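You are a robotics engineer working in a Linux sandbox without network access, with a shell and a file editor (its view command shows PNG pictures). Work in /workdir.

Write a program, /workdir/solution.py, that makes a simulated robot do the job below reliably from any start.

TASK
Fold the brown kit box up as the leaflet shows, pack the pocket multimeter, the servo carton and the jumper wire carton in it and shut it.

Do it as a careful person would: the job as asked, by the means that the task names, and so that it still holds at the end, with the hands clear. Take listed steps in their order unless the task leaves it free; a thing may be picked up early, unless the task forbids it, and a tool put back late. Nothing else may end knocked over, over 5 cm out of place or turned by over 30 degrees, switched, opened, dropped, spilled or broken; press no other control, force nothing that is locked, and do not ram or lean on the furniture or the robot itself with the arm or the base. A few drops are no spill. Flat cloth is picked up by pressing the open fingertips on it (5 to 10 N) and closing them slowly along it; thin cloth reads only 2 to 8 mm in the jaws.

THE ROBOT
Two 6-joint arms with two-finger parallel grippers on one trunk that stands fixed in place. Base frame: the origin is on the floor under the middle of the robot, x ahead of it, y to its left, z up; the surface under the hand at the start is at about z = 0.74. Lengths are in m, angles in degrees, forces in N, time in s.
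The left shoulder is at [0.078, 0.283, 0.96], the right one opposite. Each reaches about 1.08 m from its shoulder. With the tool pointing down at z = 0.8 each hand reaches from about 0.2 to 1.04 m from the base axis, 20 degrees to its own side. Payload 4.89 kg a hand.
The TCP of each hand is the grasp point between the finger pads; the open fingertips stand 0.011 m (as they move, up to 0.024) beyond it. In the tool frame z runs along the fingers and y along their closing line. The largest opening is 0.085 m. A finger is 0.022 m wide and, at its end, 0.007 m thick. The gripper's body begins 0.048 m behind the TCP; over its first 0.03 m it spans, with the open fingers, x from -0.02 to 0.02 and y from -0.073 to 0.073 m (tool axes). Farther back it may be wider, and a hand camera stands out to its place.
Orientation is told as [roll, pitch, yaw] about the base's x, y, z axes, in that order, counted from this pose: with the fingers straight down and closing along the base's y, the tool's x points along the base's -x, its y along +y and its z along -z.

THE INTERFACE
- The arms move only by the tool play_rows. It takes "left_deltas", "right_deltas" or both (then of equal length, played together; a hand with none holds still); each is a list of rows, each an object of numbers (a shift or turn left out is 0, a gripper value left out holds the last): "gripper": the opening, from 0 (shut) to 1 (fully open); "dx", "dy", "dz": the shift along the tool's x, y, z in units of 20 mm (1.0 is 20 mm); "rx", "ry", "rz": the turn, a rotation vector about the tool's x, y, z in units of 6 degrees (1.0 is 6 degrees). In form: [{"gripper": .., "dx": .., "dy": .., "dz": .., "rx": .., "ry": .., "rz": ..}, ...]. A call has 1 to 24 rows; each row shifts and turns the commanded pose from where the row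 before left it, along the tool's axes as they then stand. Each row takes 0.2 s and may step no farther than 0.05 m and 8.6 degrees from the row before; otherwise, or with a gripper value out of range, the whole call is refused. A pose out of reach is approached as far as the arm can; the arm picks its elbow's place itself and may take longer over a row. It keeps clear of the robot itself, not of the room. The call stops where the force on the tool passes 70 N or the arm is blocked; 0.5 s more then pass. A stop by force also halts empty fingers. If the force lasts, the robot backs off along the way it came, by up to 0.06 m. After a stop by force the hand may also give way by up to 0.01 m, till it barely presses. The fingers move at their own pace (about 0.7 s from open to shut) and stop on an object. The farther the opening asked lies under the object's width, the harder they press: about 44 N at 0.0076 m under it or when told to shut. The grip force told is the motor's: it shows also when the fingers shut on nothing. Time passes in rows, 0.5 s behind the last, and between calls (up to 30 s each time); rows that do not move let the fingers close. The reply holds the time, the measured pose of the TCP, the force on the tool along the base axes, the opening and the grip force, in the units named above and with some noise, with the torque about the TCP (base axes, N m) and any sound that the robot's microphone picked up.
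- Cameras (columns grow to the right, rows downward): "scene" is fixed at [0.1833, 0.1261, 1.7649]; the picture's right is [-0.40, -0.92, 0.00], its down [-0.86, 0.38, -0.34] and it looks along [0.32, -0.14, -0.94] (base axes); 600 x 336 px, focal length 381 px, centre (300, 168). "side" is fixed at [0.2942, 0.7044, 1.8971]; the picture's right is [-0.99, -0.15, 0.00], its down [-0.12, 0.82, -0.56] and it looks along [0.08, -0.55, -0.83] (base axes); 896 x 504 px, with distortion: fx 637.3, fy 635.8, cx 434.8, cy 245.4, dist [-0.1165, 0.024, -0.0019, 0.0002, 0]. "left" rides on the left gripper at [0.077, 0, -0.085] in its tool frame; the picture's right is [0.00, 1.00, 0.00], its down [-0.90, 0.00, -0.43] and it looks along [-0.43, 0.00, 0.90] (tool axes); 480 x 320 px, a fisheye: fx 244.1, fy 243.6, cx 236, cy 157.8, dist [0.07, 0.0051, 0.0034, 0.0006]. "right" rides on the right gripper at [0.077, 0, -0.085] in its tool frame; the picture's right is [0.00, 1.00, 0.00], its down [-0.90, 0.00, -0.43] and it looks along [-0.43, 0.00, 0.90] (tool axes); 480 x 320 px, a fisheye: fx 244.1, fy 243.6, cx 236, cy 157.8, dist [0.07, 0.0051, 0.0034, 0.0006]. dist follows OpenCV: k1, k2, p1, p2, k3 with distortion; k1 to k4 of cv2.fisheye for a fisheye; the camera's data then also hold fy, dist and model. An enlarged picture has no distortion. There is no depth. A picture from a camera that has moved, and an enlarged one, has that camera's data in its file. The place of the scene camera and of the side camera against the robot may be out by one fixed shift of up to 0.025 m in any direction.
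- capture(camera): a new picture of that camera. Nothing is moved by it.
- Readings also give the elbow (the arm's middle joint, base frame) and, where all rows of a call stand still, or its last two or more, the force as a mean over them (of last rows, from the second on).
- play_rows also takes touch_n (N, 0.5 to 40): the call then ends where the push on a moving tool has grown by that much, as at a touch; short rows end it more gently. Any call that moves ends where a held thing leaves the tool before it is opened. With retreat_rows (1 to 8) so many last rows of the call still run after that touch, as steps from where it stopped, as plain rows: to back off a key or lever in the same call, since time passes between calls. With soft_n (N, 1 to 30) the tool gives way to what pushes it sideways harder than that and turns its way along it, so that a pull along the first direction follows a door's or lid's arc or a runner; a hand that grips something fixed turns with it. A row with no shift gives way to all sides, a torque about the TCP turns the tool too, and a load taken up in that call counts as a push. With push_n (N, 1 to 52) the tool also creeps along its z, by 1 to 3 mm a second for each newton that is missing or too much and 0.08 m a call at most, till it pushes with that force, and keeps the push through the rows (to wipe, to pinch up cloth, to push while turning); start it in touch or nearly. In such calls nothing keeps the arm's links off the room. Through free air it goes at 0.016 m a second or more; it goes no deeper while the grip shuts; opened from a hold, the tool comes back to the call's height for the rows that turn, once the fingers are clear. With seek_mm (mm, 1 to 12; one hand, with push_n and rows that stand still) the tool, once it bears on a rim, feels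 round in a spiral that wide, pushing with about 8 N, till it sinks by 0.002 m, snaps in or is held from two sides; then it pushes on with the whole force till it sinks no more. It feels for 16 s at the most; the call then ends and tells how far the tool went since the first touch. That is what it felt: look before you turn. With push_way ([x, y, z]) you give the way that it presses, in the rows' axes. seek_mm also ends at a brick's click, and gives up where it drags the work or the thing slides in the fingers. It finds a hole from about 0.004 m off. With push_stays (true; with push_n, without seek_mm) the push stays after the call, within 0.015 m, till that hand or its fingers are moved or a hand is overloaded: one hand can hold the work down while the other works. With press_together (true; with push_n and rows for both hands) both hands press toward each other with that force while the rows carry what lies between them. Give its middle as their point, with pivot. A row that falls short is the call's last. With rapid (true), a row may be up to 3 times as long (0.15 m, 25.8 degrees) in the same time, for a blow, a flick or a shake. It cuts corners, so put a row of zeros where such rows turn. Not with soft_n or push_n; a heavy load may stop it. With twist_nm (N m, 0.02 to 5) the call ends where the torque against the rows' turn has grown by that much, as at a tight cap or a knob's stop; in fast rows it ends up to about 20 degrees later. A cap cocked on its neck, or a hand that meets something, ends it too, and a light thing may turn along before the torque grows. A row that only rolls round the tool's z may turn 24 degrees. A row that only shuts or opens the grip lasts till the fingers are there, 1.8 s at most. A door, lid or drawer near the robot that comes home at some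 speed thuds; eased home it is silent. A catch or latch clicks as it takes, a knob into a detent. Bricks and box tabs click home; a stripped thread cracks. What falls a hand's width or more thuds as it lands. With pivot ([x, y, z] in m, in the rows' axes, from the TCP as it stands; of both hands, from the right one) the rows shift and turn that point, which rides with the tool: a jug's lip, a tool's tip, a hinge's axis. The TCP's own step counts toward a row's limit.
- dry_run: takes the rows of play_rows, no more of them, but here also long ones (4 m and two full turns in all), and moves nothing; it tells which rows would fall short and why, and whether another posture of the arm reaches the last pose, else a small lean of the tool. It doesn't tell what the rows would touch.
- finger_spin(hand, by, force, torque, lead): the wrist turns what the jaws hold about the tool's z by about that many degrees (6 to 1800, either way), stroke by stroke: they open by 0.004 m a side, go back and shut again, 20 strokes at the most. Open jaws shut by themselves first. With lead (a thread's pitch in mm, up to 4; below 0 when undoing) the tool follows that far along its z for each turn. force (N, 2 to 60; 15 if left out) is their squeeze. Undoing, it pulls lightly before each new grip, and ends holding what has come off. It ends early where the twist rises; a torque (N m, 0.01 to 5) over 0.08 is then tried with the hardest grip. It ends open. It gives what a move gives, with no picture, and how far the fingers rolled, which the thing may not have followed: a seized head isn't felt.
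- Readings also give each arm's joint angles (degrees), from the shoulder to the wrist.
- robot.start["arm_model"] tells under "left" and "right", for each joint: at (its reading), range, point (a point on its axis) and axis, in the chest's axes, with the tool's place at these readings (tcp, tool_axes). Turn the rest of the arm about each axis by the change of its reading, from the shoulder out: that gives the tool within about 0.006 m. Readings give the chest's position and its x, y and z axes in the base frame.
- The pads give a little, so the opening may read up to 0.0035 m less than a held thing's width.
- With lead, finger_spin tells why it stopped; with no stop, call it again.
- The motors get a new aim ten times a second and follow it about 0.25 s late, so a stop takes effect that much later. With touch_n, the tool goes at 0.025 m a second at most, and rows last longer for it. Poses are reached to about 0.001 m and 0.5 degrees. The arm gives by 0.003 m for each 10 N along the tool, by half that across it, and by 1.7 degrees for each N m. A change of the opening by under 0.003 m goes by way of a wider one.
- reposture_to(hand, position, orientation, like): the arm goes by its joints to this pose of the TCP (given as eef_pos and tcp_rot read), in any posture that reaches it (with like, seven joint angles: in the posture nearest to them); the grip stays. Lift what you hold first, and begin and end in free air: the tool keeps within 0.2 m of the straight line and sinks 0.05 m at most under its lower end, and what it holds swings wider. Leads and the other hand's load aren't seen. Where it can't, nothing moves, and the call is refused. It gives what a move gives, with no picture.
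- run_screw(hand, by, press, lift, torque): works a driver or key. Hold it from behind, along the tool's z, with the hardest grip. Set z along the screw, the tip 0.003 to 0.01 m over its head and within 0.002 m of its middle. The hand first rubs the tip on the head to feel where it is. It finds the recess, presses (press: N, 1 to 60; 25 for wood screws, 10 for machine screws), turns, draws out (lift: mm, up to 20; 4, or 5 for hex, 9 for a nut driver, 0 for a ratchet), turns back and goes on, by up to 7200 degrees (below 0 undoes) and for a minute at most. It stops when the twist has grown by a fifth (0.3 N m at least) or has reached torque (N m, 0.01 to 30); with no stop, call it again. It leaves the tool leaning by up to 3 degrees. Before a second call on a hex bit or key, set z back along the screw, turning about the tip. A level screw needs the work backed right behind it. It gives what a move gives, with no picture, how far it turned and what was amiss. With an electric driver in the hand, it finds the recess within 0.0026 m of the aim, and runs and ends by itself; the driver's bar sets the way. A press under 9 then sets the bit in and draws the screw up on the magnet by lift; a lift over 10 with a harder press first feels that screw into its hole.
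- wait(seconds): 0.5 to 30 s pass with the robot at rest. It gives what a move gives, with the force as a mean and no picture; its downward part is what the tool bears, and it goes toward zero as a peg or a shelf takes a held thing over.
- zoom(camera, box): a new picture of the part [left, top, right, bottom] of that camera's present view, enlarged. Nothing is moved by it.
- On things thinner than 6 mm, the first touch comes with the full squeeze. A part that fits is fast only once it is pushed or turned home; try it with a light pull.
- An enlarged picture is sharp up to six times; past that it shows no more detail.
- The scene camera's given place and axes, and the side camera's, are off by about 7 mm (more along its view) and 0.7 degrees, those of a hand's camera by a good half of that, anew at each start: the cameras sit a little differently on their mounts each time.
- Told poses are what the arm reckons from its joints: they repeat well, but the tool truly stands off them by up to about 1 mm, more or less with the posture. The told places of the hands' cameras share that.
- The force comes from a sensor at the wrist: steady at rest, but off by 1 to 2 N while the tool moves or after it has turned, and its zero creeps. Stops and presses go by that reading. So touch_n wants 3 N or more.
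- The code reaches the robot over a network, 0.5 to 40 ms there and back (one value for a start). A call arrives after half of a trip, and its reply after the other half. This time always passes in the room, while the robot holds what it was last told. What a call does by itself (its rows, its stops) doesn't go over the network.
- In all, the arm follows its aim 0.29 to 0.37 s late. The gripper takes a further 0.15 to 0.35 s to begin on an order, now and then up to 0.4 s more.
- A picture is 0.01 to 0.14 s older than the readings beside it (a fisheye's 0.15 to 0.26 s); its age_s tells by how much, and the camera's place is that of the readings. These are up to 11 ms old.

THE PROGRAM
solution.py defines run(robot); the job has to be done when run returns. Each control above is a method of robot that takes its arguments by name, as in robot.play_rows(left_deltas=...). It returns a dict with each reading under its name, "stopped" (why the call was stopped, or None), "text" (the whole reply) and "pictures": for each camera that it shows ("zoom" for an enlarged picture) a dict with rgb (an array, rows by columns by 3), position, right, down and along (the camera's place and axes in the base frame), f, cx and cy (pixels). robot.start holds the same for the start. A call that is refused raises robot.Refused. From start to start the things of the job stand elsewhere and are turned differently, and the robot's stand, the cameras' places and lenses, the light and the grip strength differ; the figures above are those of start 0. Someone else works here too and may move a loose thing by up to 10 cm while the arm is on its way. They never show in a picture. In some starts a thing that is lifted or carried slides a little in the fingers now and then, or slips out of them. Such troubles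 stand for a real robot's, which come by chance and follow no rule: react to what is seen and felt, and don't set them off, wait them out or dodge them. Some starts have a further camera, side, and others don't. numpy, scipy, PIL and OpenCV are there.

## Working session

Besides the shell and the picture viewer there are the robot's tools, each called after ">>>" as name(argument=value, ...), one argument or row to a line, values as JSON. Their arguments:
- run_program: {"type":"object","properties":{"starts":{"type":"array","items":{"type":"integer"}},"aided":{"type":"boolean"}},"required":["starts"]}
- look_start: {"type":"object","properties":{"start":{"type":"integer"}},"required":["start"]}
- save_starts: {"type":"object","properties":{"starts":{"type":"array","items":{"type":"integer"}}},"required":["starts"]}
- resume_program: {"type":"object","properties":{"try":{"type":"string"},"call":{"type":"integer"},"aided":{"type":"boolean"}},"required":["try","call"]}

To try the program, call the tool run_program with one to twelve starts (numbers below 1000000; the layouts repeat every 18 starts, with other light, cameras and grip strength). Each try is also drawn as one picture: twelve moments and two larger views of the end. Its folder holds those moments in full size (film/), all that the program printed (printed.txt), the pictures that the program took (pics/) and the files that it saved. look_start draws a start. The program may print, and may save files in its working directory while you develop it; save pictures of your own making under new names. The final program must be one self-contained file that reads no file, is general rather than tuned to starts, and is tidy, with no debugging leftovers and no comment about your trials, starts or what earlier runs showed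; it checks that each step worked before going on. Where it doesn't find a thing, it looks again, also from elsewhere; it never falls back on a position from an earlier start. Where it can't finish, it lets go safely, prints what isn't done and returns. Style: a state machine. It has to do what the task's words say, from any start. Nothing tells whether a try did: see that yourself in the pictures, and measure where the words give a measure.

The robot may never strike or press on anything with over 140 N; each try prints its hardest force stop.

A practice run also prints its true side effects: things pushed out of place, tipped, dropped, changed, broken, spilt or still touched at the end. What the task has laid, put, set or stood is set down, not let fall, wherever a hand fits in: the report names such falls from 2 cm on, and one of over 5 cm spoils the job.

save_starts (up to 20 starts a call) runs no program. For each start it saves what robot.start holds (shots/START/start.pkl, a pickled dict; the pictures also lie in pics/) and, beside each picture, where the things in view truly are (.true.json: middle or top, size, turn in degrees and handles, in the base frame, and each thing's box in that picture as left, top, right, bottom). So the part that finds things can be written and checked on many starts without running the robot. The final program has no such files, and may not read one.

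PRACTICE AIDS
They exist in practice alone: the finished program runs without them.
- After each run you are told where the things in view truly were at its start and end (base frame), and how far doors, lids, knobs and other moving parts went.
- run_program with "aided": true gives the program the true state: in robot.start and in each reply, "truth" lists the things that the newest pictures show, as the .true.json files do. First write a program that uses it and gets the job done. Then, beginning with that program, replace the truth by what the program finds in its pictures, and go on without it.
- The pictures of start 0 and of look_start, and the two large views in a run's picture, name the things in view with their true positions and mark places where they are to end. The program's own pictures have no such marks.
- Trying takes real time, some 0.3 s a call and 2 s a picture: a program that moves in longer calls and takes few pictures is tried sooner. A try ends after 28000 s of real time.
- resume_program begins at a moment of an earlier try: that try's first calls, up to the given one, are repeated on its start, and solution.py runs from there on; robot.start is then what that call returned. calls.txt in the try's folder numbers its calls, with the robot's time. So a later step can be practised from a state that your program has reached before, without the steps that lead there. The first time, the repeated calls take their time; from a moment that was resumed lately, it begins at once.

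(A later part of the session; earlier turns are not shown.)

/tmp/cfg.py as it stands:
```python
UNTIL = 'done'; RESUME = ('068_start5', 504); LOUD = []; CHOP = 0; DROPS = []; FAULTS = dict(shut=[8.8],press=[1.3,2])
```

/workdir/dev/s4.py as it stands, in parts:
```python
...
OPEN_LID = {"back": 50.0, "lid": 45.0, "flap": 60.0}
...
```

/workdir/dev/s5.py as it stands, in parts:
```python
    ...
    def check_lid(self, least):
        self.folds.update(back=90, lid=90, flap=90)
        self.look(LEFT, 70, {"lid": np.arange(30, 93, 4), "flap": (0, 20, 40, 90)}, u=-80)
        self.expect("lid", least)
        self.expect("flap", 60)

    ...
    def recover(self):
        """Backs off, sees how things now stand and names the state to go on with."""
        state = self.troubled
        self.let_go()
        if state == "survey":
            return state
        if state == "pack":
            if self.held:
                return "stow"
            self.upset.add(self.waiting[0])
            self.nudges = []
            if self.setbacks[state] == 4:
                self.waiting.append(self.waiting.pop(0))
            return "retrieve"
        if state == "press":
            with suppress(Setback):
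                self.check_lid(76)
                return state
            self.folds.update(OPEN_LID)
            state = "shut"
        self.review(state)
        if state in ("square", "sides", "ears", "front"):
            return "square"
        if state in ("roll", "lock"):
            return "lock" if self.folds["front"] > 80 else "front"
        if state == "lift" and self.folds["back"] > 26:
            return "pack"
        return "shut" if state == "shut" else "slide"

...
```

```bash
cd /workdir/dev; cat s4.py; cat s6.py; cat go.sh fin.sh; cat dv.py
```

```text
# ---------------------------------------------------------------------------- the job

FINGER = 11.0
TRAVEL, CARRY = 110.0, 75.0
SIDE_YAW = {NEAR: -180, FAR: 0}
LIKELY, FOUND, SURE = 0.45, 0.55, 0.62

# How an item is held (its sizes across and along the jaws, the turn of its own axes to the
# jaws') and its slot in the box (u, v and the direction of the jaws' x).
Grip = namedtuple("Grip", "across along turn slot")
GRIP = {METER: Grip(54, 90, 90, (-45, -24, -90)),
        JUMPER: Grip(38, 86, 0, (42, -30, 0)),
        SERVO: Grip(66, 44, 90, (36, 33, -90))}
FOLDING = ("square", "sides", "ears", "front", "roll", "lock", "slide", "back", "wings", "flap", "lift")
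PACKING = ("pack", "nudge", "pick", "stow", "retrieve")
STEPS = ("survey", *FOLDING, *PACKING, "shut", "press")
CREASES = {"sides": [("side", NEAR), ("side", FAR)],
           "ears": [("ear", side, end) for side in (NEAR, FAR) for end in (1, -1)],
           "front": ["front", "top"], "roll": ["front", "top"], "lock": ["front", "top"],
           "back": ["back", "flap"], "wings": [("wing", NEAR), ("wing", FAR)], "flap": ["flap"],
           "lift": ["back"], "shut": ["back", "lid", "flap"]}
RETRIES = 7
NOMINAL = {"front": 90.0, "top": 90.0, "inner": 90.0}
OPEN_LID = {"back": 50.0, "lid": 45.0, "flap": 60.0}


def other(hand):
    return LEFT if hand == RIGHT else RIGHT


class Cell:
    """What the robot knows of the box and the items, and the skills that the steps share."""

    def __init__(self, robot):
        self.hands = Hands(robot)
        self.mounts = {LEFT: np.zeros(6), RIGHT: np.zeros(6)}
        self.colours = {}
        self.box, self.folds, self.items = None, {}, {}
        self.pressing, self.held = {}, None
        self.waiting, self.packed, self.upset, self.nudges = list(ITEMS), {}, set(), []
        self.troubles, self.troubled, self.setbacks = (Setback, robot.Refused), None, Counter()

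    # -- seeing

    def pictures(self, *hands):
        """Takes pictures once the arms have come to rest."""
        self.hands.wait(0.5)
        views = []
        for hand in hands:
            self.hands.settle(hand)
            picture = self.hands.call("capture", camera=hand)["pictures"][hand]
            view = View(picture, hand, self.hands.body(hand)[0] + sum(self.hands.body(other(hand)), []))
            view.set_mount(self.mounts[hand])
            if hand in self.colours:
                view.table, view.card = self.colours[hand]
            views.append(view)
        return views

    def read_box(self, view, scan, earlier=()):
        """Fits the box to pictures; the creases in scan may stand anywhere in their ranges."""
        def attempt(box):
            folds = dict(self.folds)
            for name, angles in 2 * list(scan.items()):
                folds[name] = search_fold(view, box, folds, name, angles)
            loose = [name for name in folds if name not in self.fixed()]
            return fit_box([view, *earlier], box, folds, loose)

        sighting = attempt(self.box)
        if sighting.match < 0.8:
            found = search_box(view, self.box, self.folds, np.arange(-48, 49, 3.0))
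            found = search_box(view, found, self.folds, np.arange(-6, 7, 2.0))
            second = attempt(found)
            if second.match > sighting.match + 0.05:
                return second
        return sighting

    def fixed(self):
        return NOMINAL if self.folds.get("inner") == 90 else ()

    def look(self, hand, v, scan=None, u=0.0, height=220.0, turned=0.0, earlier=()):
        """Looks at the box from above, from a second place too if need be."""
        yaw = turned + (-90 if hand == LEFT else 90)
        for rise in (0, 70):
            self.hands.move(hand, [self.hands.raised(hand, TRAVEL + 20),
                                   self.box.tip((u, v - rise * yaw / 180, height + rise), yaw)])
            self.pressing.pop(hand, None)
            view, = self.pictures(hand)
            sighting = self.read_box(view, scan or {}, earlier)
            if sighting.match > FOUND:
                self.box, self.folds = sighting.box, sighting.folds
                return view
        raise Setback("the box is not to be seen as expected")

    # -- shared skills

    def clear(self, *hands, height=TRAVEL + 20):
        self.hands.both(**{hand: [self.hands.raised(hand, height)] for hand in hands})
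        for hand in hands:
            self.pressing.pop(hand, None)

    def hold(self, hand, u, v, lean=None, over=TRAVEL):
        """Presses a panel on the table with the shut fingers, leaning away from the other hand."""
        if self.pressing.get(hand) == (u, v):
            return
        yaw = -90 if hand == LEFT else 90
        lean = lean or (0, -35 * np.sign(yaw))

        def at(z):
            return self.box.tip((u, v, z), yaw, lean, (0, FINGER * np.sign(lean[1])))

        self.hands.move(hand, [self.hands.raised(hand, over), at(over), at(12)])
        self.hands.move(hand, [at(-10)], step=5)
        if self.box.local(self.hands.pose(hand).pos - at(CARD).pos + self.box.origin)[2] > 6:
            raise Setback("the holding finger stands on something")
        self.pressing[hand] = (u, v)
        self.folds.pop("base", None)
        if v < BACK_V and "back" in self.folds:
            self.folds["base"] = self.folds["back"]

    def pry(self, hand, reach, depth):
        """Bends a flat panel up by the friction of a fingertip that pushes on its edge.

        reach(x, z) is the waypoint for the finger's face at x out from the crease and z up.
        """
        self.hands.move(hand, [self.hands.raised(hand, TRAVEL), reach(-20, 90), reach(depth + 6, 22),
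                               reach(depth + 6, 6), reach(depth + 6, 6)])
        self.hands.settle(hand)
        self.hands.move(hand, [reach(depth + 6, 0.3), reach(depth - 6, 0.3)], step=3)
        self.hands.move(hand, [reach((depth - 6) * cosd(angle), (depth - 6) * sind(angle) + 0.3)
                               for angle in range(5, 46, 5)])

    def flip(self, hand, name, along, depth, yaw, top, dwell, leans):
        """Folds a side panel up, and so far beyond upright that it springs back to upright."""
        panel = PANELS[name]
        out = panel.out[:2]
        hinge = panel.hinge[:2] * np.abs(out) + along * np.abs(out[::-1])

        def reach(x, z, share=0.0):
            lean = vec(*leans[0]) * (1 - share) + vec(*leans[1]) * share
            return self.box.tip((*(hinge + out * x), z + 7 * abs(sind(leans[0][1])) * (1 - share)),
                                yaw, lean, -FINGER * out)

        def arc(angle):
            share = np.interp(angle, (50, 90), (0, 1))
            if angle <= 90:
                radius = depth - np.interp(angle, (30, 60), (4, 1.5))
                return reach(radius * cosd(angle) + 1.5 * sind(angle), radius * sind(angle) - 6.5, share)
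            radius = depth - 9
            return reach(radius * cosd(angle) + 1.5 * sind(angle),
                         1.5 + radius * sind(angle) - 1.5 * cosd(angle), share)

        self.pry(hand, reach, depth)
        self.hands.move(hand, [reach(depth - 3, 0.67 * depth), reach(depth + 7, 0.5 * depth),
                               reach(depth + 7, 7)], step=12)
        angles = (20, 20, 27, 34, 41, 48, 55, 62, 70, 80, 90, *np.linspace(100, top, 2 + (top - 100) // 9))
        self.hands.move(hand, [arc(angle) for angle in angles], step=7)
        if dwell:
            self.hands.wait(dwell)
        self.hands.move(hand, [arc(angle) for angle in np.linspace(top, 95, 4)]
                        + [reach(18, depth - 3, 1), reach(16, depth + 10, 1), reach(-20, 90, 1)], step=15)

    def swing(self, hand, path, angles, pull):
        """Leads the pinched lid round the back crease, keeping it just taut; returns the new pull."""
        for start, end in zip(angles, angles[1:]):
            self.hands.move(hand, [path(angle, pull) for angle in np.linspace(start, end, 5)[1:]], step=22)
            outward = self.box.rot @ vec(0, -cosd(end), sind(end))
            give = (self.hands.pose(hand).pos - self.hands.aim[hand].pos) @ outward
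            pull += np.clip(give + 1.5, -5, 2)
        return pull

    def at_flap(self, angle, pull=0.0, width=0.0, up=0.0):
        """The waypoint for the jaws round the folded flap, with the back wall at an angle."""
        lean, radius = np.interp(angle, (15, 90), (0, 35)), BACK_V - FLAP_V + pull
        v, z = BACK_V - radius * cosd(angle), 1.5 + up + radius * sind(angle)
        return self.box.tip((0, v + 12 * sind(lean), z + 12 * cosd(lean)), 0, (0, lean), width=width)

    def pinch_flap(self, angle):
        self.hands.move(RIGHT, [self.at_flap(angle, 8, 60, 80), self.at_flap(angle, 8, 60)])
        self.hands.move(RIGHT, [self.at_flap(angle)] * 8)
        if self.hands.pose(RIGHT).width < 0.8:
            raise Setback("the flap is not between the fingers")

    def release_flap(self, angle, pull=0.0):
        self.hands.move(RIGHT, [self.at_flap(angle, pull, 60)] * 4 + [self.at_flap(angle, pull, 60, 70)])

    def expect(self, name, least):
        if self.folds.get(name, 0) < least:
            raise Setback(f"{name} stands at {self.folds.get(name, 0):.0f} degrees only")


class Job(Cell):
    """The state machine. Each state does one step, checks it and names the next state."""

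    def survey(self):
        """Finds the blank, the items and the free room, and calibrates the hand cameras."""
        hands, ahead = self.hands, Frame(400, 0, 0)
        self.clear(LEFT, RIGHT, height=370)
        for shift in (-60, -200, 120):
            hands.both([ahead.tip((0, shift + 190, 350), 0, (8, 0), width=OPEN)],
                       [ahead.tip((0, shift - 190, 350), 0, (8, 0), width=OPEN)])
            views = self.pictures(LEFT, RIGHT)
            colours = {view.hand: learn_colours(view) for view in views}
            if None in colours.values():
                continue
            for view in views:
                view.table, view.card = colours[view.hand]
            guess = search_box(views[1], Frame(420, shift - 100, 0), {}, np.arange(-180, 180, 4.0))
            sighting = fit_box(views, guess, {}, mounts=dict(self.mounts))
            if sighting.match > 0.6:
                break
        else:
            raise Setback("the blank was not found")
        self.colours, middle = colours, Frame(sighting.box.x, sighting.box.y, 0)
        hands.both([middle.tip((0, 140, 300), -90, width=OPEN)], [middle.tip((0, -240, 300), 90, width=OPEN)])
        views += self.pictures(LEFT, RIGHT)
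        hands.both([middle.tip((130, 240, 300), 0, (20, 0), width=OPEN)],
                   [middle.tip((130, -120, 280), 0, (20, 0), width=OPEN)])
        views += self.pictures(LEFT, RIGHT)
        sighting = fit_box(views, sighting.box, {}, mounts=self.mounts)
        if sighting.match < 0.7:
            raise Setback("the pictures of the blank disagree")
        self.box = sighting.box
        for item in ITEMS:
            self.items[item] = self.find_loose(item, views[-2::-2])
        depth = free_depth(views, self.box) or self.box.x + 200
        nearest = min(self.footprint(item)[:, 1].min() for item in ITEMS)
        self.workplace = Frame(min(depth - 200, 475), min(nearest - 215, -130), 0)
        return "square"

    def spot(self, view, item, middle, half, floor):
        """Looks for an item that lies flat. After a mishap it may lie face down."""
        faces = (item, face_down(item)) if item in self.upset else (item,)
        return max((find_item(view, face, middle, half, floor) for face in faces), key=lambda find: find.match)

    def search(self, view, item):
        return max(self.spot(view, item, (self.box.x + 30, self.box.y + 200), 330, 0),
                   self.spot(view, item, self.box.origin, 85, CARD), key=lambda find: find.match)

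    def confirm(self, view, item):
        """Whether a picture shows an item where it was last seen; if so, its place is refined."""
        known = self.items[item]
        find = self.spot(view, item, known.origin, 40, self.floor(known))
        if find.match < LIKELY or np.linalg.norm(find.pose.origin - known.origin) > 10:
            return False
        self.items[item] = find.pose
        return True

    def find_loose(self, item, views):
        """Finds an item beside or in the box in the given pictures, else in new ones from other places."""
        for view in views:
            find = self.search(view, item)
            if find.match > SURE:
                return find.pose
        for u, v, yaw in ((20, 250, 0), (150, 250, 0), (40, 330, -90), (40, 200, -90), (-40, 230, -150)):
            place = Frame(self.box.x, self.box.y, 0).tip((u, v, 280), yaw, width=OPEN)
            self.hands.move(LEFT, [self.hands.raised(LEFT, 200), place])
            find = self.search(*self.pictures(LEFT), item)
            if find.match > SURE:
                return find.pose
        raise Setback(f"the {item.name} was not found")

    def footprint(self, item):
        steps = np.linspace(-0.5, 0.5, 17)
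        return self.items[item].world([(x * item.size[0], y * item.size[1], 0) for x in steps for y in steps])

    def square(self):
        """Draws the blank with two fingertips to where both hands can work on it."""
        def fingers(pose, z):
            return (pose.tip((0, 30 if "front" in self.folds else 165, z), -90, (0, 10), (0, FINGER)),
                    pose.tip((45, -190, z), 90, (0, -10), (0, -FINGER)))

        for _ in range(7):
            box, goal = self.box, self.workplace
            shift, spin = goal.origin - box.origin, wrap(goal.yaw - box.yaw)
            if abs(shift[0]) < 10 and abs(shift[1]) < 14 and abs(spin) < 3.5:
                return "sides"
            shift *= min(1.15, 90 / np.linalg.norm(shift))
            spin = np.clip(1.4 * spin, -24, 24)
            poses = [Frame(*(box.origin + share * shift)[:2], box.yaw + share * spin)
                     for share in np.linspace(0, 1, 25)]
            self.hands.both(*zip(fingers(box, 200), fingers(box, 15)))
            self.hands.both(*zip(fingers(box, -1)), step=4)
            self.hands.both(*zip(*(fingers(pose, -1) for pose in poses[1:])))
            self.hands.both(*zip(fingers(poses[-1], 10), fingers(poses[-1], 200)))
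            self.box = Frame(*(box.origin + 0.85 * shift)[:2], box.yaw + 0.6 * spin)
            self.look(LEFT, 100, height=260)
        raise Setback("the blank could not be drawn into place")

    def steady(self, hand, u, v, look_v, lean=None):
        """Holds the box down with one hand and makes sure with the other that it lies as thought."""
        if self.pressing.get(hand) != (u, v):
            before = self.box
            self.hold(hand, u, v, lean)
            self.look(other(hand), look_v)
            if np.linalg.norm(self.box.world((u, v, 0)) - before.world((u, v, 0))) > 12:
                raise Setback("the box has been moved")

    def sides(self):
        """Leaflet step 2."""
        for side in (NEAR, FAR):
< truncated lines 301-420 >
...lick into their slots")
        self.folds.update(NOMINAL)
        self.look(LEFT, 130)
        return "slide"

    def slide(self):
        """Draws the box towards the items, so that the left hand can reach round the lid."""
        hands = self.hands
        self.clear(RIGHT)
        hands.move(RIGHT, [self.box.tip((0, -270, 200), 90)])
        room = np.concatenate([self.grasp_room(item) for item in ITEMS])
        room = room[np.abs(room[:, 0] - self.workplace.x) < 115]
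        goal = Frame(self.workplace.x + 8, room[:, 1].min(initial=60) - 90, 0)
        if abs(goal.y - self.box.y) > 15 or abs(goal.x - self.box.x) > 12 or abs(self.box.yaw) > 4:
            hands.move(LEFT, [self.box.tip((0, 78, z), -180, width=30) for z in (100, 20)])
            hands.grip(LEFT, 0)
            if not 4 < hands.pose(LEFT).width < 14:
                raise Setback("the front wall is not between the fingers")
            hands.move(LEFT, [goal.tip((0, 78, 21), -180)], step=20)
            self.box = goal
            hands.grip(LEFT, 30, 4)
            self.look(LEFT, 130)
        return "back"

    def grasp_room(self, item):
        """Points round an item and round the fingers that will take it."""
        across, along = GRIP[item].across / 2, GRIP[item].along / 2
        steps = np.linspace(-1, 1, 7)
        return self.grasp_frame(item).world(
            [(x * half_x, y * half_y, 0) for half_x, half_y in ((along, across), (16, across + 40))
             for x in steps for y in steps])

    def grasp_frame(self, item):
        """The item's frame, turned so that the jaws close along its y."""
        pose = self.items[item]
        return Frame(pose.x, pose.y, pose.yaw + GRIP[item].turn)

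    def back(self):
        """Leaflet step 6: the back wall is creased upright, led by the lid's flap.

        It is then laid down again, for the wings and the flap are folded against the table.
        """
        hands = self.hands
        if self.folds.get("back", 0) > 10:
            return "wings"
        self.steady(LEFT, 0, -190, -270)

        def reach(x, z):
            return self.box.tip((0, FLAP_V - x, z), 90, edge=(0, FINGER))

        def fork(v, z, width=30):
            return self.box.tip((0, v, z), 0, (0, -45), (0, -width / 2), width)

        def path(angle, pull):
            lean, radius = np.interp(angle, (0, 90), (-45, 20)), BACK_V - FLAP_V + pull
            return self.box.tip((0, BACK_V - radius * cosd(angle) + 17 * sind(lean),
                                 1.5 + radius * sind(angle) + 17 * cosd(lean)), 0, (0, lean))

        if self.folds.get("flap", 0) < 12:
            self.pry(RIGHT, reach, 40)
            hands.move(RIGHT, [reach(37, 27), reach(50, 27), reach(50, 60)])
            self.folds["flap"] = 16
        hands.move(RIGHT, [fork(-345, 70)])
        self.hold(LEFT, 0, -5)
        hands.move(RIGHT, [fork(-335, 7)])
        hands.move(RIGHT, [fork(-312, 6.5), fork(-296, 11)], step=6)
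        hands.move(RIGHT, [fork(-296, 11, 15)] * 3 + [path(0, 0)] * 5)
        if hands.pose(RIGHT).width < 0.8:
            raise Setback("the flap is not between the fingers")
        pull = self.swing(RIGHT, path, (0, 6, 18, 34, 52, 72, 92), 0.0)
        self.note("back up")
        self.swing(RIGHT, path, (92, 70, 48, 28, 12, 0), pull)
        hands.wait(6)
        hands.move(RIGHT, [fork(-296, 11)] * 4 + [fork(-325, 12), fork(-345, 30), fork(-345, 90)], step=12)
        self.folds["flap"] = 25
        self.look(RIGHT, -270, {"back": np.arange(0, 41, 4), "flap": np.arange(0, 81, 5)})
        return "wings"

    def wings(self):
        """Leaflet step 7, the two wings."""
        name = "wing", NEAR
        if self.folds.get(name, 0) < 82:
            self.clear(LEFT)
            self.hands.move(LEFT, [self.box.tip((0, -30, 150), -90)])
            self.steady(RIGHT, 60, -205, -60, (30, 0))
            self.flip(LEFT, name, -190, 40, -180, 162, 8, ((2, 11), (0, 12)))
            self.folds[name] = 94
            self.look(LEFT, -60, {name: np.arange(0, 116, 5)})
            self.expect(name, 82)
        name = "wing", FAR
        if self.folds.get(name, 0) < 82:
            self.clear(RIGHT)
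            self.hands.move(RIGHT, [self.box.tip((60, -290, 150), 90)])
            self.steady(LEFT, -20, -165, -270)
            self.flip(RIGHT, name, -245, 40, 0, 162, 8, ((0, 0), (0, -12)))
            self.folds[name] = 94
            self.look(RIGHT, -270, {name: np.arange(0, 116, 5)})
            self.expect(name, 82)
        return "flap"

    def flap(self):
        """Leaflet step 7, the flap."""
        if self.folds.get("flap", 0) < 42:
            self.steady(LEFT, -20, -165, -270)
            self.flip(RIGHT, "flap", 0, 40, 90, 115, 0, ((0, 0), (0, 0)))
            self.folds["flap"] = 56
            self.look(RIGHT, -270, {"flap": np.arange(0, 91, 5)})
            self.expect("flap", 42)
        return "lift"

    def lift(self):
        """Stands the back wall and the lid up again by the flap."""
        self.clear(RIGHT)
        self.steady(LEFT, 0, -5, -270)
        self.pinch_flap(0)
        pull = self.swing(RIGHT, self.at_flap, (0, 6, 18, 34, 52, 72, 90), 0.0)
        self.hands.wait(5)
        self.release_flap(52, self.swing(RIGHT, self.at_flap, (90, 70, 52), pull))
        self.folds["back"] = 40
        self.look(RIGHT, -290, {"back": np.arange(0, 71, 4)}, height=300)
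        self.expect("back", 22)
        self.look(LEFT, 20, height=170)
        return "pack"



def run(robot):
    Job(robot).work()
#!/bin/bash
# [LOUD='(a,b),'] go.sh UNTIL [run call]
cd /workdir/dev
if [ -n "$2" ]; then R="('$2', $3)"; else R=None; fi
echo "UNTIL = '$1'; RESUME = $R; LOUD = [$LOUD]; CHOP = ${CHOP:-0}; DROPS = [$DROPS]; FAULTS = dict($FAULTS)" > /tmp/cfg.py
./mk.sh s1.py s2.py s3.py s4.py $(ls s5.py 2>/dev/null) /tmp/cfg.py dv.py
#!/bin/bash
cd /workdir/dev
python3 - <<'PY'
import re
parts = [open(f's{i}.py').read().strip('\n') for i in range(1, 7)]
text = parts[0] + '\n\n\n' + parts[1] + '\n\n\n' + parts[2] + '\n\n\n' + parts[3] + '\n\n' + parts[4] + '\n\n\n' + parts[5] + '\n'
text = ''.join(l for l in text.splitlines(True) if 'self.note(' not in l)
text = re.sub(r'\n{4,}', '\n\n\n', text)
open('../solution.py', 'w').write(text)
PY
python3 -m py_compile ../solution.py && wc -l ../solution.py
import pickle, glob, sys, types, time
def log(*a):
    with open('log.txt', 'a') as f: print(*a, file=f)
np.set_printoptions(precision=1, suppress=True, linewidth=200)
_m = sys.modules['devmod'] = types.ModuleType('devmod')
for _c in (Way, Frame, Item): _c.__module__ = 'devmod'; setattr(_m, _c.__name__, _c)
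class OldItem(tuple):
    def __new__(cls, name, *a): return [i for i in ITEMS if i.name == name][0]
class Unp(pickle.Unpickler):
    def find_class(self, m, n): return OldItem if n == 'Item' else super().find_class(m, n)
TN = {'front wall': 'front', 'wall top': 'top', 'inner wall': 'inner', 'back wall': 'back', 'lid': 'lid', 'lid flap': 'flap'}
for _s, _n in ((NEAR, 'right'), (FAR, 'left')):
    TN[_n + ' side'] = ('side', _s); TN[_n + ' lid wing'] = ('wing', _s); TN[_n + ' front ear'] = ('ear', _s, 1); TN[_n + ' back ear'] = ('ear', _s, -1)
def short(k): return k if isinstance(k, str) else k[0] + ('N' if k[1] < 0 else 'F') + ('' if len(k) < 3 else 'f' if k[2] > 0 else 'b')
class DevHands(Hands):
    n = 0; pics = 0
    def __init__(self, robot):
        self.truth, self.fresh = {}, {}
        if 'left_eef_pos' in robot.start: super().__init__(robot)
        self.robot = robot
    def call(self, name, **kw):
        self.n += 1; r = super().call(name, **kw)
        self.reading = {k: v for k, v in self.reading.items() if k not in ('pictures', 'truth')}
        self.fresh = {t['name']: t for t in r.get('truth', []) or []}; self.truth.update(self.fresh)
        extra = [l for l in r['text'].split('\n') if l and not l.startswith(('left_', 'right_', 'left joints', 'right joints', 'chest', 'time_s', 'stops so far'))]
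        if extra and name != 'capture': log('   NOTE', self.n, [e[:170] for e in extra])
        if name == 'play_rows':
            for h in (LEFT, RIGHT):
                if np.linalg.norm(self.force(h)) > 58: log('   FORCE', self.n, h, self.force(h))
        if name == 'play_rows' and any(a <= self.n <= b for a, b in LOUD):
            B = JOB.box
            log('   ', self.n, *(f'{h[0]}{B.local(self.tip(h))} e{(self.pose(h).pos - WANT.get(h, self.aim[h]).pos) @ B.rot} F{(self.force(h) @ B.rot).round()} w{self.pose(h).width:.1f}' for h in (LEFT, RIGHT) if h + '_deltas' in kw), ' '.join(f'{short(k)}={v:.0f}' for k, v in JOB.true_folds().items() if k in WATCH))
        return r
    def _rows(self, hand, steps):
        rows, last = super()._rows(hand, steps); WANT[hand] = last
        return rows, last
WANT = {}; WATCH = ('front', 'top', 'inner', 'back', 'lid', 'flap') if UNTIL in ('done', 'pack') else ('front', 'top', 'inner', ('side', NEAR), ('ear', NEAR, 1))
def chopped(self, hand, ways, **options):
    if CHOP and any(a <= self.n + 1 <= b for a, b in LOUD):
        for k in range(0, len(ways), CHOP): Hands0.move(self, hand, ways[k:k + CHOP], **options)
    else: Hands0.move(self, hand, ways, **options)
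def chopped_both(self, left=(), right=(), **options):
    if CHOP and len(left) == len(right) > CHOP and any(a <= self.n + 1 <= b for a, b in LOUD):
        for k in range(0, len(left), CHOP): Hands0.both(self, left[k:k + CHOP], right[k:k + CHOP], **options)
    else: Hands0.both(self, left, right, **options)
def faulty(self, left=(), right=(), **options):
    JOB.moves += 1
    todo = FAULTS.get(JOB.state)
    if todo and JOB.moves == int(todo[0]):
        share = todo.pop(0) % 1
        if share:
            step, swing = options.get('step', 45.0), options.get('swing', 8.4)
            part = [(lambda s: s[:max(1, int(len(s) * share))])(self._divide(h, w, step, swing)) if len(w) else () for h, w in ((LEFT, left), (RIGHT, right))]
            chopped_both(self, *part, **options)
        for h in (LEFT, RIGHT): self.relax(h) if self.tip(h)[2] > 800 else None
        raise Setback('FAULT')
    chopped_both(self, left, right, **options)
Hands0 = Hands; DevHands.move = chopped; DevHands.both = faulty
class DevJob(Job):
    def __init__(self, robot):
        global Hands
        old, Hands = Hands, DevHands
        super().__init__(robot); Hands = old; self.shown = {}
    def true_folds(self): return {TN[n[14:]]: t['now'] for n, t in self.hands.fresh.items() if n[14:] in TN}
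    def note(self, tag):
        H = self.hands; T = self.true_folds()
        d = ' '.join(f'{short(k)}={v:.0f}' for k, v in T.items() if abs(v - self.shown.get(k, 0)) > 3); self.shown.update(T)
        if self.box: log(f'[{H.n}] {tag}', *(f'{h[0]}{self.box.local(H.tip(h))} e{(H.pose(h).pos - H.aim[h].pos) @ self.box.rot} w{H.pose(h).width:.1f}' for h in (LEFT, RIGHT)), d)
    def read_box(self, view, scan, earlier=()):
        s = super().read_box(view, scan, earlier); H = self.hands; T = self.true_folds(); b = H.fresh.get('brown kit box'); out = ''
        if b: out = 'err %s %.1f' % (s.box.local(1000 * vec(*b['centre']))[:2], wrap(b['yaw'] - 180 - s.box.yaw))
        f = ' '.join(f'{short(k)}={s.folds.get(k, 0):.0f}' + (f'/{T[k]:.0f}' if k in T else '') for k in PANELS if k in scan or (k in T and abs(T[k] - s.folds.get(k, 0)) > 9))
        log(f'[{H.n}] {view.hand[0]} box {s.box.x:.0f},{s.box.y:.0f},{s.box.yaw:.1f} m{s.match:.2f}', out, f); self.shown.update(T)
        with open('looks.pkl', 'ab') as o: pickle.dump((H.n, view.__dict__ | {'rgb': None, 'clear': view.clear.astype(np.uint8)}, self.box, self.folds, scan, s.box, s.folds, H.fresh), o)
        return s
    def item_note(self, tag, item, find):
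        t = self.hands.fresh.get(item.name); p = find.pose
        log(f'[{self.hands.n}] {tag} {item.name[:6]}{"" if len(item.face) > 1 else "_"} {self.box.local(p.origin)[:2]} {wrap(p.yaw - self.box.yaw):.0f} m{find.match:.2f}', 'err %s z%.0f %.1f' % (p.local(1000 * vec(*t['centre']))[:2], 1000 * t['centre'][2] - 740 - item.size[2] / 2, wrap(t['yaw'] - p.yaw, 180)) + (' TILT %s' % t['tilt'] if t['tilt'] else '') if t else '')
    def mark(self, name):
        H = self.hands
        with open('states.pkl', 'ab') as f:
            pickle.dump((H.n, name, {k: v for k, v in self.__dict__.items() if k not in ('hands', 'survey', 'troubles')}, {k: v for k, v in H.__dict__.items() if k != 'robot'}), f)
        log(f'== {name} call={H.n} t={H.reading["time_s"]}')
    def load(self, run, call):
        with open(f'/workdir/runs/{run}/states.pkl', 'rb') as f:
            while True:
                n, k, a, b = Unp(f).load()
                if n == call and not (k == 'pack' and not a['waiting']): old = a.pop('packed') if not isinstance(a['packed'], dict) else None; self.__dict__.update(a); self.hands.__dict__.update({'checks': {LEFT: 0, RIGHT: 0}, 'halted': set()} | b); old is None or self.packed.update({i: self.box.local(self.footprint(i)) for i in ITEMS if i not in self.waiting}); return k
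def spy(name):
    inner = globals()[name]
    def outer(view, item, *a, **k):
        find = inner(view, item, *a, **k)
        if JOB.state != 'survey' or find.match < 0.7: JOB.item_note(name, item, find)
        with open('items.pkl', 'ab') as o: pickle.dump((JOB.hands.n, name, view.__dict__ | {'rgb': None, 'clear': view.clear.astype(np.uint8)}, item.name, a, k, find.pose, find.match, JOB.hands.fresh.get(item.name)), o)
        return find
    globals()[name] = outer
spy('find_item'); spy('find_held')
class Stop(Exception): pass
_stow = Job.stow
def dropping(self):
    spec = DROPS.pop(0) if DROPS else None
    if spec is None: return _stow(self)
    u, v, yaw, z = (*spec, CARRY)[:4]
    place = Frame(*self.box.world((u, v, 0))[:2], self.box.yaw + yaw)
    self.carry([self.gripping(place, CARRY), self.gripping(place, z)], step=35)
    item = self.held
    self.hands.grip(LEFT, GRIP[self.held].across + 12, 6); self.hands.wait(1)
    self.hands.move(LEFT, [self.hands.raised(LEFT, 160)]); self.pictures(LEFT)
    t = self.hands.truth[item.name]; self.setbacks['pack'] = 0; self.nudges = []
    log('DROP', item.name[:6], spec, '->', self.box.local(1000 * vec(*t['centre'])), 'yaw', t['yaw'], 'tilt', t['tilt'])
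    raise Setback('dropped on purpose')
Job.stow = dropping
def traced(name):
    inner = getattr(Job, name)
    def outer(self):
        self.mark(name); self.state = name; self.moves = 0
        if name == UNTIL: raise Stop
        try: return inner(self)
        except Setback as e: self.note('SETBACK ' + str(e)[:90]); raise
    setattr(DevJob, name, outer)
for _n in STEPS + ('recover',): traced(_n)
def run(robot):
    global JOB
    j = JOB = DevJob(robot)
    if RESUME:
        first = j.load(*RESUME); j.hands.wait(0.5)
        for h in (LEFT, RIGHT):
            if j.hands.tip(h)[2] > 840: j.hands.settle(h)
        def once():
            del j.survey
            return first
        j.survey = once
    try: j.work()
    except Stop: pass
```

```bash
cd /workdir/dev; sed -n 296,422p s4.py
```

```text
                raise Setback("the box has been moved")

    def sides(self):
        """Leaflet step 2."""
        for side in (NEAR, FAR):
            name = "side", side
            if self.folds.get(name, 0) < 78:
                self.steady(RIGHT, 0, -10, 90)
                self.flip(LEFT, name, 20, WALL, SIDE_YAW[side], 160, 10, ((3 if side == NEAR else 0, 0), (0, 12)))
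                self.folds.update({name: 91, ("ear", side, 1): -28, ("ear", side, -1): -28})
                self.look(LEFT, 90, {name: np.arange(0, 111, 5), ("ear", side, 1): np.arange(-50, 21, 5)})
                self.expect(name, 78)
        return "ears"

    def ears(self):
        """Leaflet step 3. The outer finger pushes low down, so that the side does not tip in."""
        for side, end in ((FAR, -1), (NEAR, -1), (NEAR, 1), (FAR, 1)):
            name = "ear", side, end
            if self.folds.get(name, 0) > 60:
                continue
            look_v = 90 if end > 0 else -10
            if end > 0:
                self.steady(RIGHT, 0, -50, look_v)
            elif side == FAR:
                self.steady(RIGHT, 0, -200, look_v)
            else:
                self.steady(RIGHT, 50, -190, look_v, (20, -10))

            def arc(angle, z=12, gap=0):
                along = vec(-side * sind(angle), end * cosd(angle))
                behind = vec(side * cosd(angle), end * sind(angle))
                spot = (vec(side * SIDE_U, end * EAR_V) + 38 * along
                        + behind * (CARD / 2 + gap + np.abs(behind) @ (7, FINGER)))
                return self.box.tip((*spot, z), -90, (0, 4), (side * 42, 0), 70)

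            self.hands.move(LEFT, [self.hands.raised(LEFT, TRAVEL), arc(90, 85), arc(20, 58),
                                   arc(-42, 55, 8), arc(-42, 12, 8)])
            self.hands.move(LEFT, [arc(angle) for angle in np.linspace(-42, 170, 16)], step=12)
            self.hands.move(LEFT, [arc(angle) for angle in np.linspace(170, 70, 6)]
                            + [arc(60, 12, 5), arc(60, 80, 5)], step=20)
            self.folds[name] = 87
            self.look(LEFT, look_v, {name: np.arange(-40, 101, 7)})
            self.expect(name, 60)
        return "front"

    def front(self):
        """Leaflet step 4, and the first bend of the two creases that step 5 rolls over."""
        hands = self.hands
        if self.folds.get("front", 0) > 35 and self.folds.get("top", 0) > 30:
            return "roll"
        self.steady(RIGHT, 0, -50, 150)

        def reach(v, z, lean=0):
            return self.box.tip((0, v, z), -90, (0, lean), (0, -FINGER))

        def raising(angle):
            lean, under = np.interp(angle, (5, 25), (5, 35)), np.interp(angle, (5, 25), (6, 10))
            radius = np.interp(angle, (5, 25, 60), (95, 96, 97))
            return reach(FRONT_V + radius * cosd(angle) + 1.5 * sind(angle) - under * sind(lean),
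                         radius * sind(angle) - under * cosd(lean), lean)

        def bending(angle):
            v, z = FRONT_V - 6.6 * sind(angle / 2), 49.7 + 6.6 * cosd(angle / 2)
            return reach(v - 36 * sind(angle) + 1.5 * cosd(angle), z + 36 * cosd(angle) + 1.5 * sind(angle),
                         np.interp(angle, (30, 100), (35, 5)))

        if folded(self.folds)["inner"][:, 2].max() < 14:
            self.pry(LEFT, lambda x, z: reach(132 + x, z), 49)
            hands.move(LEFT, [reach(175, 30), reach(188, 25), reach(188, 2.5, 5)], step=12)
        else:
            hands.move(LEFT, [hands.raised(LEFT, TRAVEL), reach(188, TRAVEL), reach(188, 2.5, 5)])
        hands.move(LEFT, [raising(angle) for angle in (*np.linspace(5, 25, 7), *np.linspace(30, 90, 12))], step=10)
        hands.move(LEFT, [bending(angle) for angle in np.linspace(0, 105, 15)], step=10)
        hands.wait(6)
        hands.move(LEFT, [bending(angle) for angle in (90, 70, 50, 30)] + [reach(110, 110, 35)], step=15)
        self.folds.update(front=50, top=53, inner=9)
        self.look(LEFT, 190, {"front": np.arange(0, 81, 5), "top": np.arange(0, 81, 5)})
        self.expect("front", 35)
        self.expect("top", 30)
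        return "roll"

    def roll(self):
        """Leaflet step 5: the jaws close round the front wall and roll the inner wall down."""
        hands = self.hands
        self.steady(RIGHT, 0, -50, 190)
        hands.clicks = 0

        def outer(v, z, lean, width):
            return self.box.tip((0, v, z), -180, (0, lean), (0, width / 2), width)

        def rolling(angle):
            v, z = 77.5 - 27 * sind(angle) + 1.5 * cosd(angle), 51 + 27 * cosd(angle) + 1.5 * sind(angle)
            rise = max(z - 32, 0)
            return outer(79, z - rise, np.degrees(np.arctan2(rise, 79 - v)), np.hypot(rise, 79 - v))

        hands.move(LEFT, [outer(165, 140, 30, 43), outer(165, 90, 48, 43), outer(155, 32, 48, 43)])
        hands.move(LEFT, [outer(130, 32, 48, 43), outer(105, 32, 48, 43), outer(90, 32, 48, 43)], step=8)
        self.folds.update(top=57, inner=40)
        hands.move(LEFT, [rolling(angle) for angle in range(70, 141, 10)], step=3, swing=3, slips=9)
        hands.move(LEFT, [outer(80, z, 0, 26) for z in (31, 31, 20, 9)], step=4)
        for v, lean, width in ((82.5, 4, 18), (84.5, 6, 10), (87, 4, 0)):
            hands.move(LEFT, [outer(v, 9, lean, width)] * 4)
        hands.wait(1)
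        if hands.pose(LEFT).width > 14:
            raise Setback("the inner wall did not roll down")
        return "lock"

    def lock(self):
        """Brings the tabs over their slots and presses them home; each clicks as it takes."""
        hands, u = self.hands, (0, 0, 45, -45)[self.setbacks["lock"] % 4]
        self.steady(RIGHT, 0, -50, 150)

        def astride(z, lean=0, width=0.0):
            return self.box.tip((u, 78, z), -180, (0, lean), width=width)

        if hands.tip(LEFT)[2] > TABLE + 30:
            hands.move(LEFT, [hands.raised(LEFT, TRAVEL), astride(80, 0, 40), astride(58, 0, 40)])
            hands.move(LEFT, [astride(8, 0, 40)], touch_n=20)
        for lean in (0, -3, -6):
            hands.move(LEFT, [astride(8, lean)] * 7)
        hands.move(LEFT, [astride(8, -6, 34)] * 5 + [astride(8, 0, 34), astride(80, 0, 34)])
        hands.move(LEFT, [self.box.tip((u, 79, z), -90) for z in (80, 58)])
        hands.move(LEFT, [self.box.tip((u, 79, z), -90) for z in (50, 47, 44, 41, 38, 38, 38)], step=4)
        if hands.clicks < 2:
            raise Setback("the tabs did not click into their slots")
        self.folds.update(NOMINAL)
        self.look(LEFT, 130)
```

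```bash
cd /workdir/dev; cat s1.py; cat lg.sh lg2.sh lg3.sh
```

```text
"""Folds the kit box, packs the multimeter and the two cartons in it and shuts it.

Lengths are in mm and angles in degrees. The box frame has its origin on the table under the
middle of the base panel, v towards the front wall (the lid lies at -v), u across and z up.
"""
import re
from collections import Counter, namedtuple
from contextlib import suppress

import cv2
import numpy as np
from scipy.optimize import least_squares, minimize
from scipy.spatial.transform import Rotation

LEFT, RIGHT = "left", "right"
TABLE = 740.0
OPEN = 85.0
DOWN = np.diag([-1.0, 1.0, -1.0])
MID_YAW = {LEFT: -40.0, RIGHT: 30.0}

Way = namedtuple("Way", "pos rot width")


class Setback(Exception):
    """A step did not go as planned."""


# ---------------------------------------------------------------------------- geometry

def vec(*values):
    return np.array(values, float)


def sind(angle):
    return np.sin(np.radians(angle))


def cosd(angle):
    return np.cos(np.radians(angle))


def wrap(angle, period=360.0):
    return (angle + period / 2) % period - period / 2


def turn(axes, angles):
    return Rotation.from_euler(axes, angles, degrees=True).as_matrix()


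def tool(yaw, lean_u=0.0, lean_v=0.0):
    """Tool axes with the fingers down, turned by yaw, the wrist leaning towards +u and +v."""
    return turn("YXZ", (lean_u, -lean_v, yaw)) @ DOWN


def tip_length(width):
    """How far the fingertips stand beyond the TCP at an opening."""
    return 23.5 + 57.15 * (np.sqrt(1 - (width / 114.3 - 0.1115) ** 2) - 0.9938)


class Frame:
    """A pose on the table."""

    def __init__(self, x, y, yaw):
        self.x, self.y, self.yaw = x, y, yaw
        self.origin, self.rot = vec(x, y, TABLE), turn("z", yaw)

    def world(self, points):
        return self.origin + np.asarray(points, float) @ self.rot.T

    def local(self, points):
        return (np.asarray(points, float) - self.origin) @ self.rot

    def tip(self, point, yaw, lean=(0, 0), edge=(0, 0), width=0.0):
        """The waypoint that puts a spot of the fingers' end at a point.

        The spot lies off the middle by edge, counted along u and v before the tool leans.
        """
        rot = self.rot @ tool(yaw, *lean)
        spot = vec(*edge, 0) @ tool(yaw) + vec(0, 0, tip_length(width))
        return Way(self.world(point) - rot @ spot, rot, width)


# ---------------------------------------------------------------------------- motion

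class Hands:
    """Moves both hands through waypoints and keeps their readings."""

    def __init__(self, robot):
        self.robot, self.reading, self.clicks = robot, robot.start, 0
        self.aim = {hand: self.pose(hand) for hand in (LEFT, RIGHT)}
        self.checks, self.halted = {LEFT: 10, RIGHT: 10}, set()

    def call(self, name, **arguments):
        reply = getattr(self.robot, name)(**arguments)
        if "left_eef_pos" in reply:
            self.reading = reply
        for line in reply["text"].splitlines():
            if "heard" in line:
                self.clicks += line.count("click")
        return reply

    def pose(self, hand):
        return Way(1000 * vec(*self.reading[hand + "_eef_pos"]),
                   turn("xyz", self.reading[hand + "_tcp_rot"]) @ DOWN,
                   1000 * self.reading[hand + "_width"])

    def tip(self, hand):
        pose = self.pose(hand)
        return pose.pos + pose.rot[:, 2] * tip_length(pose.width)

    def force(self, hand):
        return vec(*self.reading[hand + "_wrist_force"])

    def wait(self, seconds):
        self.call("wait", seconds=seconds)

    def relax(self, hand):
        """Takes the place where the hand stands as its aim."""
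        self.aim[hand] = self.pose(hand)._replace(width=self.aim[hand].width)
        self.checks[hand] = 0
        self.halted.add(hand)

    def settle(self, hand):
        """Corrects the aim of a hand that rests in free air, for a stop leaves it uncertain."""
        self.checks[hand] += 1
        pose, aim = self.pose(hand), self.aim[hand]
        error = Rotation.from_matrix(pose.rot @ aim.rot.T).as_rotvec()
        rot = Rotation.from_rotvec(error / self.checks[hand]).as_matrix() @ aim.rot
        self.aim[hand] = Way(pose.pos, rot, aim.width)

    def _divide(self, hand, ways, step, swing):
        """Cuts a path into steps, turning the way round that the wrist allows."""
        def angles(way):
            lean_u, lean_v, yaw = Rotation.from_matrix(way.rot @ DOWN).as_euler("YXZ", degrees=True)
            return vec(lean_u, lean_v, MID_YAW[hand] + wrap(yaw - MID_YAW[hand]))

        last, steps = self.aim[hand], []
        for way in ways:
            shift, start = way.pos - last.pos, angles(last)
            spin = angles(way) - start
            sweep = np.hypot(abs(spin[0]) + abs(spin[2]), spin[1])
            count = max(1, int(np.ceil(max(np.linalg.norm(shift) / step, sweep / swing))))
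            for share in np.arange(1, count + 1) / count:
                steps.append(Way(last.pos + share * shift,
                                 turn("YXZ", start + share * spin) @ DOWN, way.width))
            last = way
        return steps

    def _rows(self, hand, steps):
        last, rows = self.aim[hand], []
        for way in steps:
            shift = last.rot.T @ (way.pos - last.pos) / 20
            spin = np.degrees(Rotation.from_matrix(last.rot.T @ way.rot).as_rotvec()) / 6
            row = dict(zip(("dx", "dy", "dz", "rx", "ry", "rz"), map(float, (*shift, *spin))))
            if abs(way.width - last.width) >= 3.2 or hand in self.halted:
                self.halted.discard(hand)
                row["gripper"] = float(np.clip(way.width / OPEN, 0, 1))
            else:
                way = way._replace(width=last.width)
            rows.append(row)
            last = way
        return rows, last

    def attempt(self, left=(), right=(), step=45.0, swing=8.4, slips=3, **options):
        """Plays the paths of both hands together; returns why they stopped early, or None.

        Card that slips in the jaws stops a call too; so many times the paths are taken up again.
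        """
        plan = {hand: self._divide(hand, ways, step, swing)
                for hand, ways in ((LEFT, left), (RIGHT, right)) if len(ways)}
        count = max(map(len, plan.values()))
        plan = {hand: steps + steps[-1:] * (count - len(steps)) for hand, steps in plan.items()}
        for first in range(0, count, 24):
            batch = {hand: self._rows(hand, steps[first:first + 24]) for hand, steps in plan.items()}
            reply = self.call("play_rows", **options,
                              **{hand + "_deltas": rows for hand, (rows, _) in batch.items()})
            for hand, (_, last) in batch.items():
                self.aim[hand] = last
            if reply["stopped"]:
                row = re.search(r"row (\d+)", reply["stopped"])
                done = first + int(row[1]) - 1 if row else first
                rest = {hand: plan[hand][done:] if hand in plan else [aim] for hand, aim in self.aim.items()}
                for hand in self.aim:
                    self.relax(hand)
                if slips and "left the tool" in reply["stopped"]:
                    return self.attempt(**rest, step=step, swing=swing, slips=slips - 1, **options)
                return reply["stopped"]
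            for hand in plan:
                if hand + " hand out of reach" in reply["text"]:
                    self.relax(hand)
        return None

    def both(self, left=(), right=(), **options):
        stopped = self.attempt(left, right, **options)
        if stopped:
            raise Setback("a move was stopped: " + stopped)

    def move(self, hand, ways, **options):
        self.both(**{hand: ways}, **options)

    def grip(self, hand, width, rows=6):
        self.move(hand, [self.aim[hand]._replace(width=width)] * rows)

    def body(self, hand):
        """Spheres that cover a hand's fingers, then the rest of its arm up to the elbow."""
        pose = self.pose(hand)
        fingers = [(pose.pos + pose.rot @ vec(0, side * (pose.width / 2 + out), z), radius)
                   for side in (1, -1) for out, z, radius in
                   ((4, tip_length(pose.width) - 8, 15), (6, -12, 17), (12, -30, 22), (14, -50, 28))]
        wrist = pose.pos - 250 * pose.rot[:, 2]
        arm = [(pose.pos + pose.rot @ vec(x, 0, z), 50) for x, z in
               ((0, -75), (60, -100), (0, -120), (0, -165), (0, -210))]
        elbow = 1000 * vec(*self.reading[hand + "_elbow"])
        return fingers, arm + [(point, 110) for point in np.linspace(wrist, elbow, 6)]

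    def raised(self, hand, height):
        """The hand's aim, lifted if need be till the TCP is so high over the table."""
        aim = self.aim[hand]
        return aim._replace(pos=vec(*aim.pos[:2], max(aim.pos[2], TABLE + height)))

#!/bin/bash
# short log of the newest (or given) run
d=${1:-$(ls -d /workdir/runs/* | tail -1)}; [ -d "$d" ] || d=$(ls -d /workdir/runs/$1* | tail -1)
grep -v "changed by as much" $d/log.txt | awk '!(/find_item/ && match($0,/ m(-?[0-9.]+)/,a) && a[1]<0.5)' | sed -E 's/ e\[[^]]*\]//g; s/ r\[[^]]*\] w[0-9.]+//; s/  +/ /g' | cut -c1-${W:-150}
#!/bin/bash
# very short log: best find per picture only
/workdir/dev/lg.sh $1 | grep -v "^==" | grep -v "dropped on purpose" | grep -v "room None" | sed -E 's/ l\[[^]]*\] w[0-9.]+//; s/find_item //' | awk '{ if (match($0,/^(\[[0-9]+\]) (pocket|jumper|servo).* m(-?[0-9.]+)/,a)) { k=a[1] a[2]; if (k!=key) { if (key) print best; key=k; bm=-9 } if (a[3]>bm) { bm=a[3]; best=$0 } } else { if (key) print best; key=""; if (!/ box .* m(0\.[89]|1)/) print } } END { if (key) print best }'
#!/bin/bash
# setbacks, the looks of each recovery and the state chosen
W=150 /workdir/dev/lg.sh $1 | grep -v "find_\|room\|left the tool" | awk '/SETBACK|FORCE/{print; next} /^== recover/{r=1; next} /^==/{if(r) print; r=0; next} r'
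```

```bash
cd /workdir/dev; python3 - <<'PY'
s=open('s5.py').read()
old='''        if state == "press":
            with suppress(Setback):
                self.check_lid(76)
                return state
            self.folds.update(OPEN_LID)
            state = "shut"
'''
new='''        if state == "press" or state == "shut" and self.folds.get("lid", 0) > 20:
            with suppress(Setback):
                self.check_lid(76)
                return "press"
            self.folds.update(OPEN_LID)
            state = "shut"
'''
assert old in s
open('s5.py','w').write(s.replace(old,new))
PY
FAULTS='shut=[4.5,5.7,8.8],press=[1.3,2]' ./go.sh done 068_start5 504
```

```text
(no output)
```

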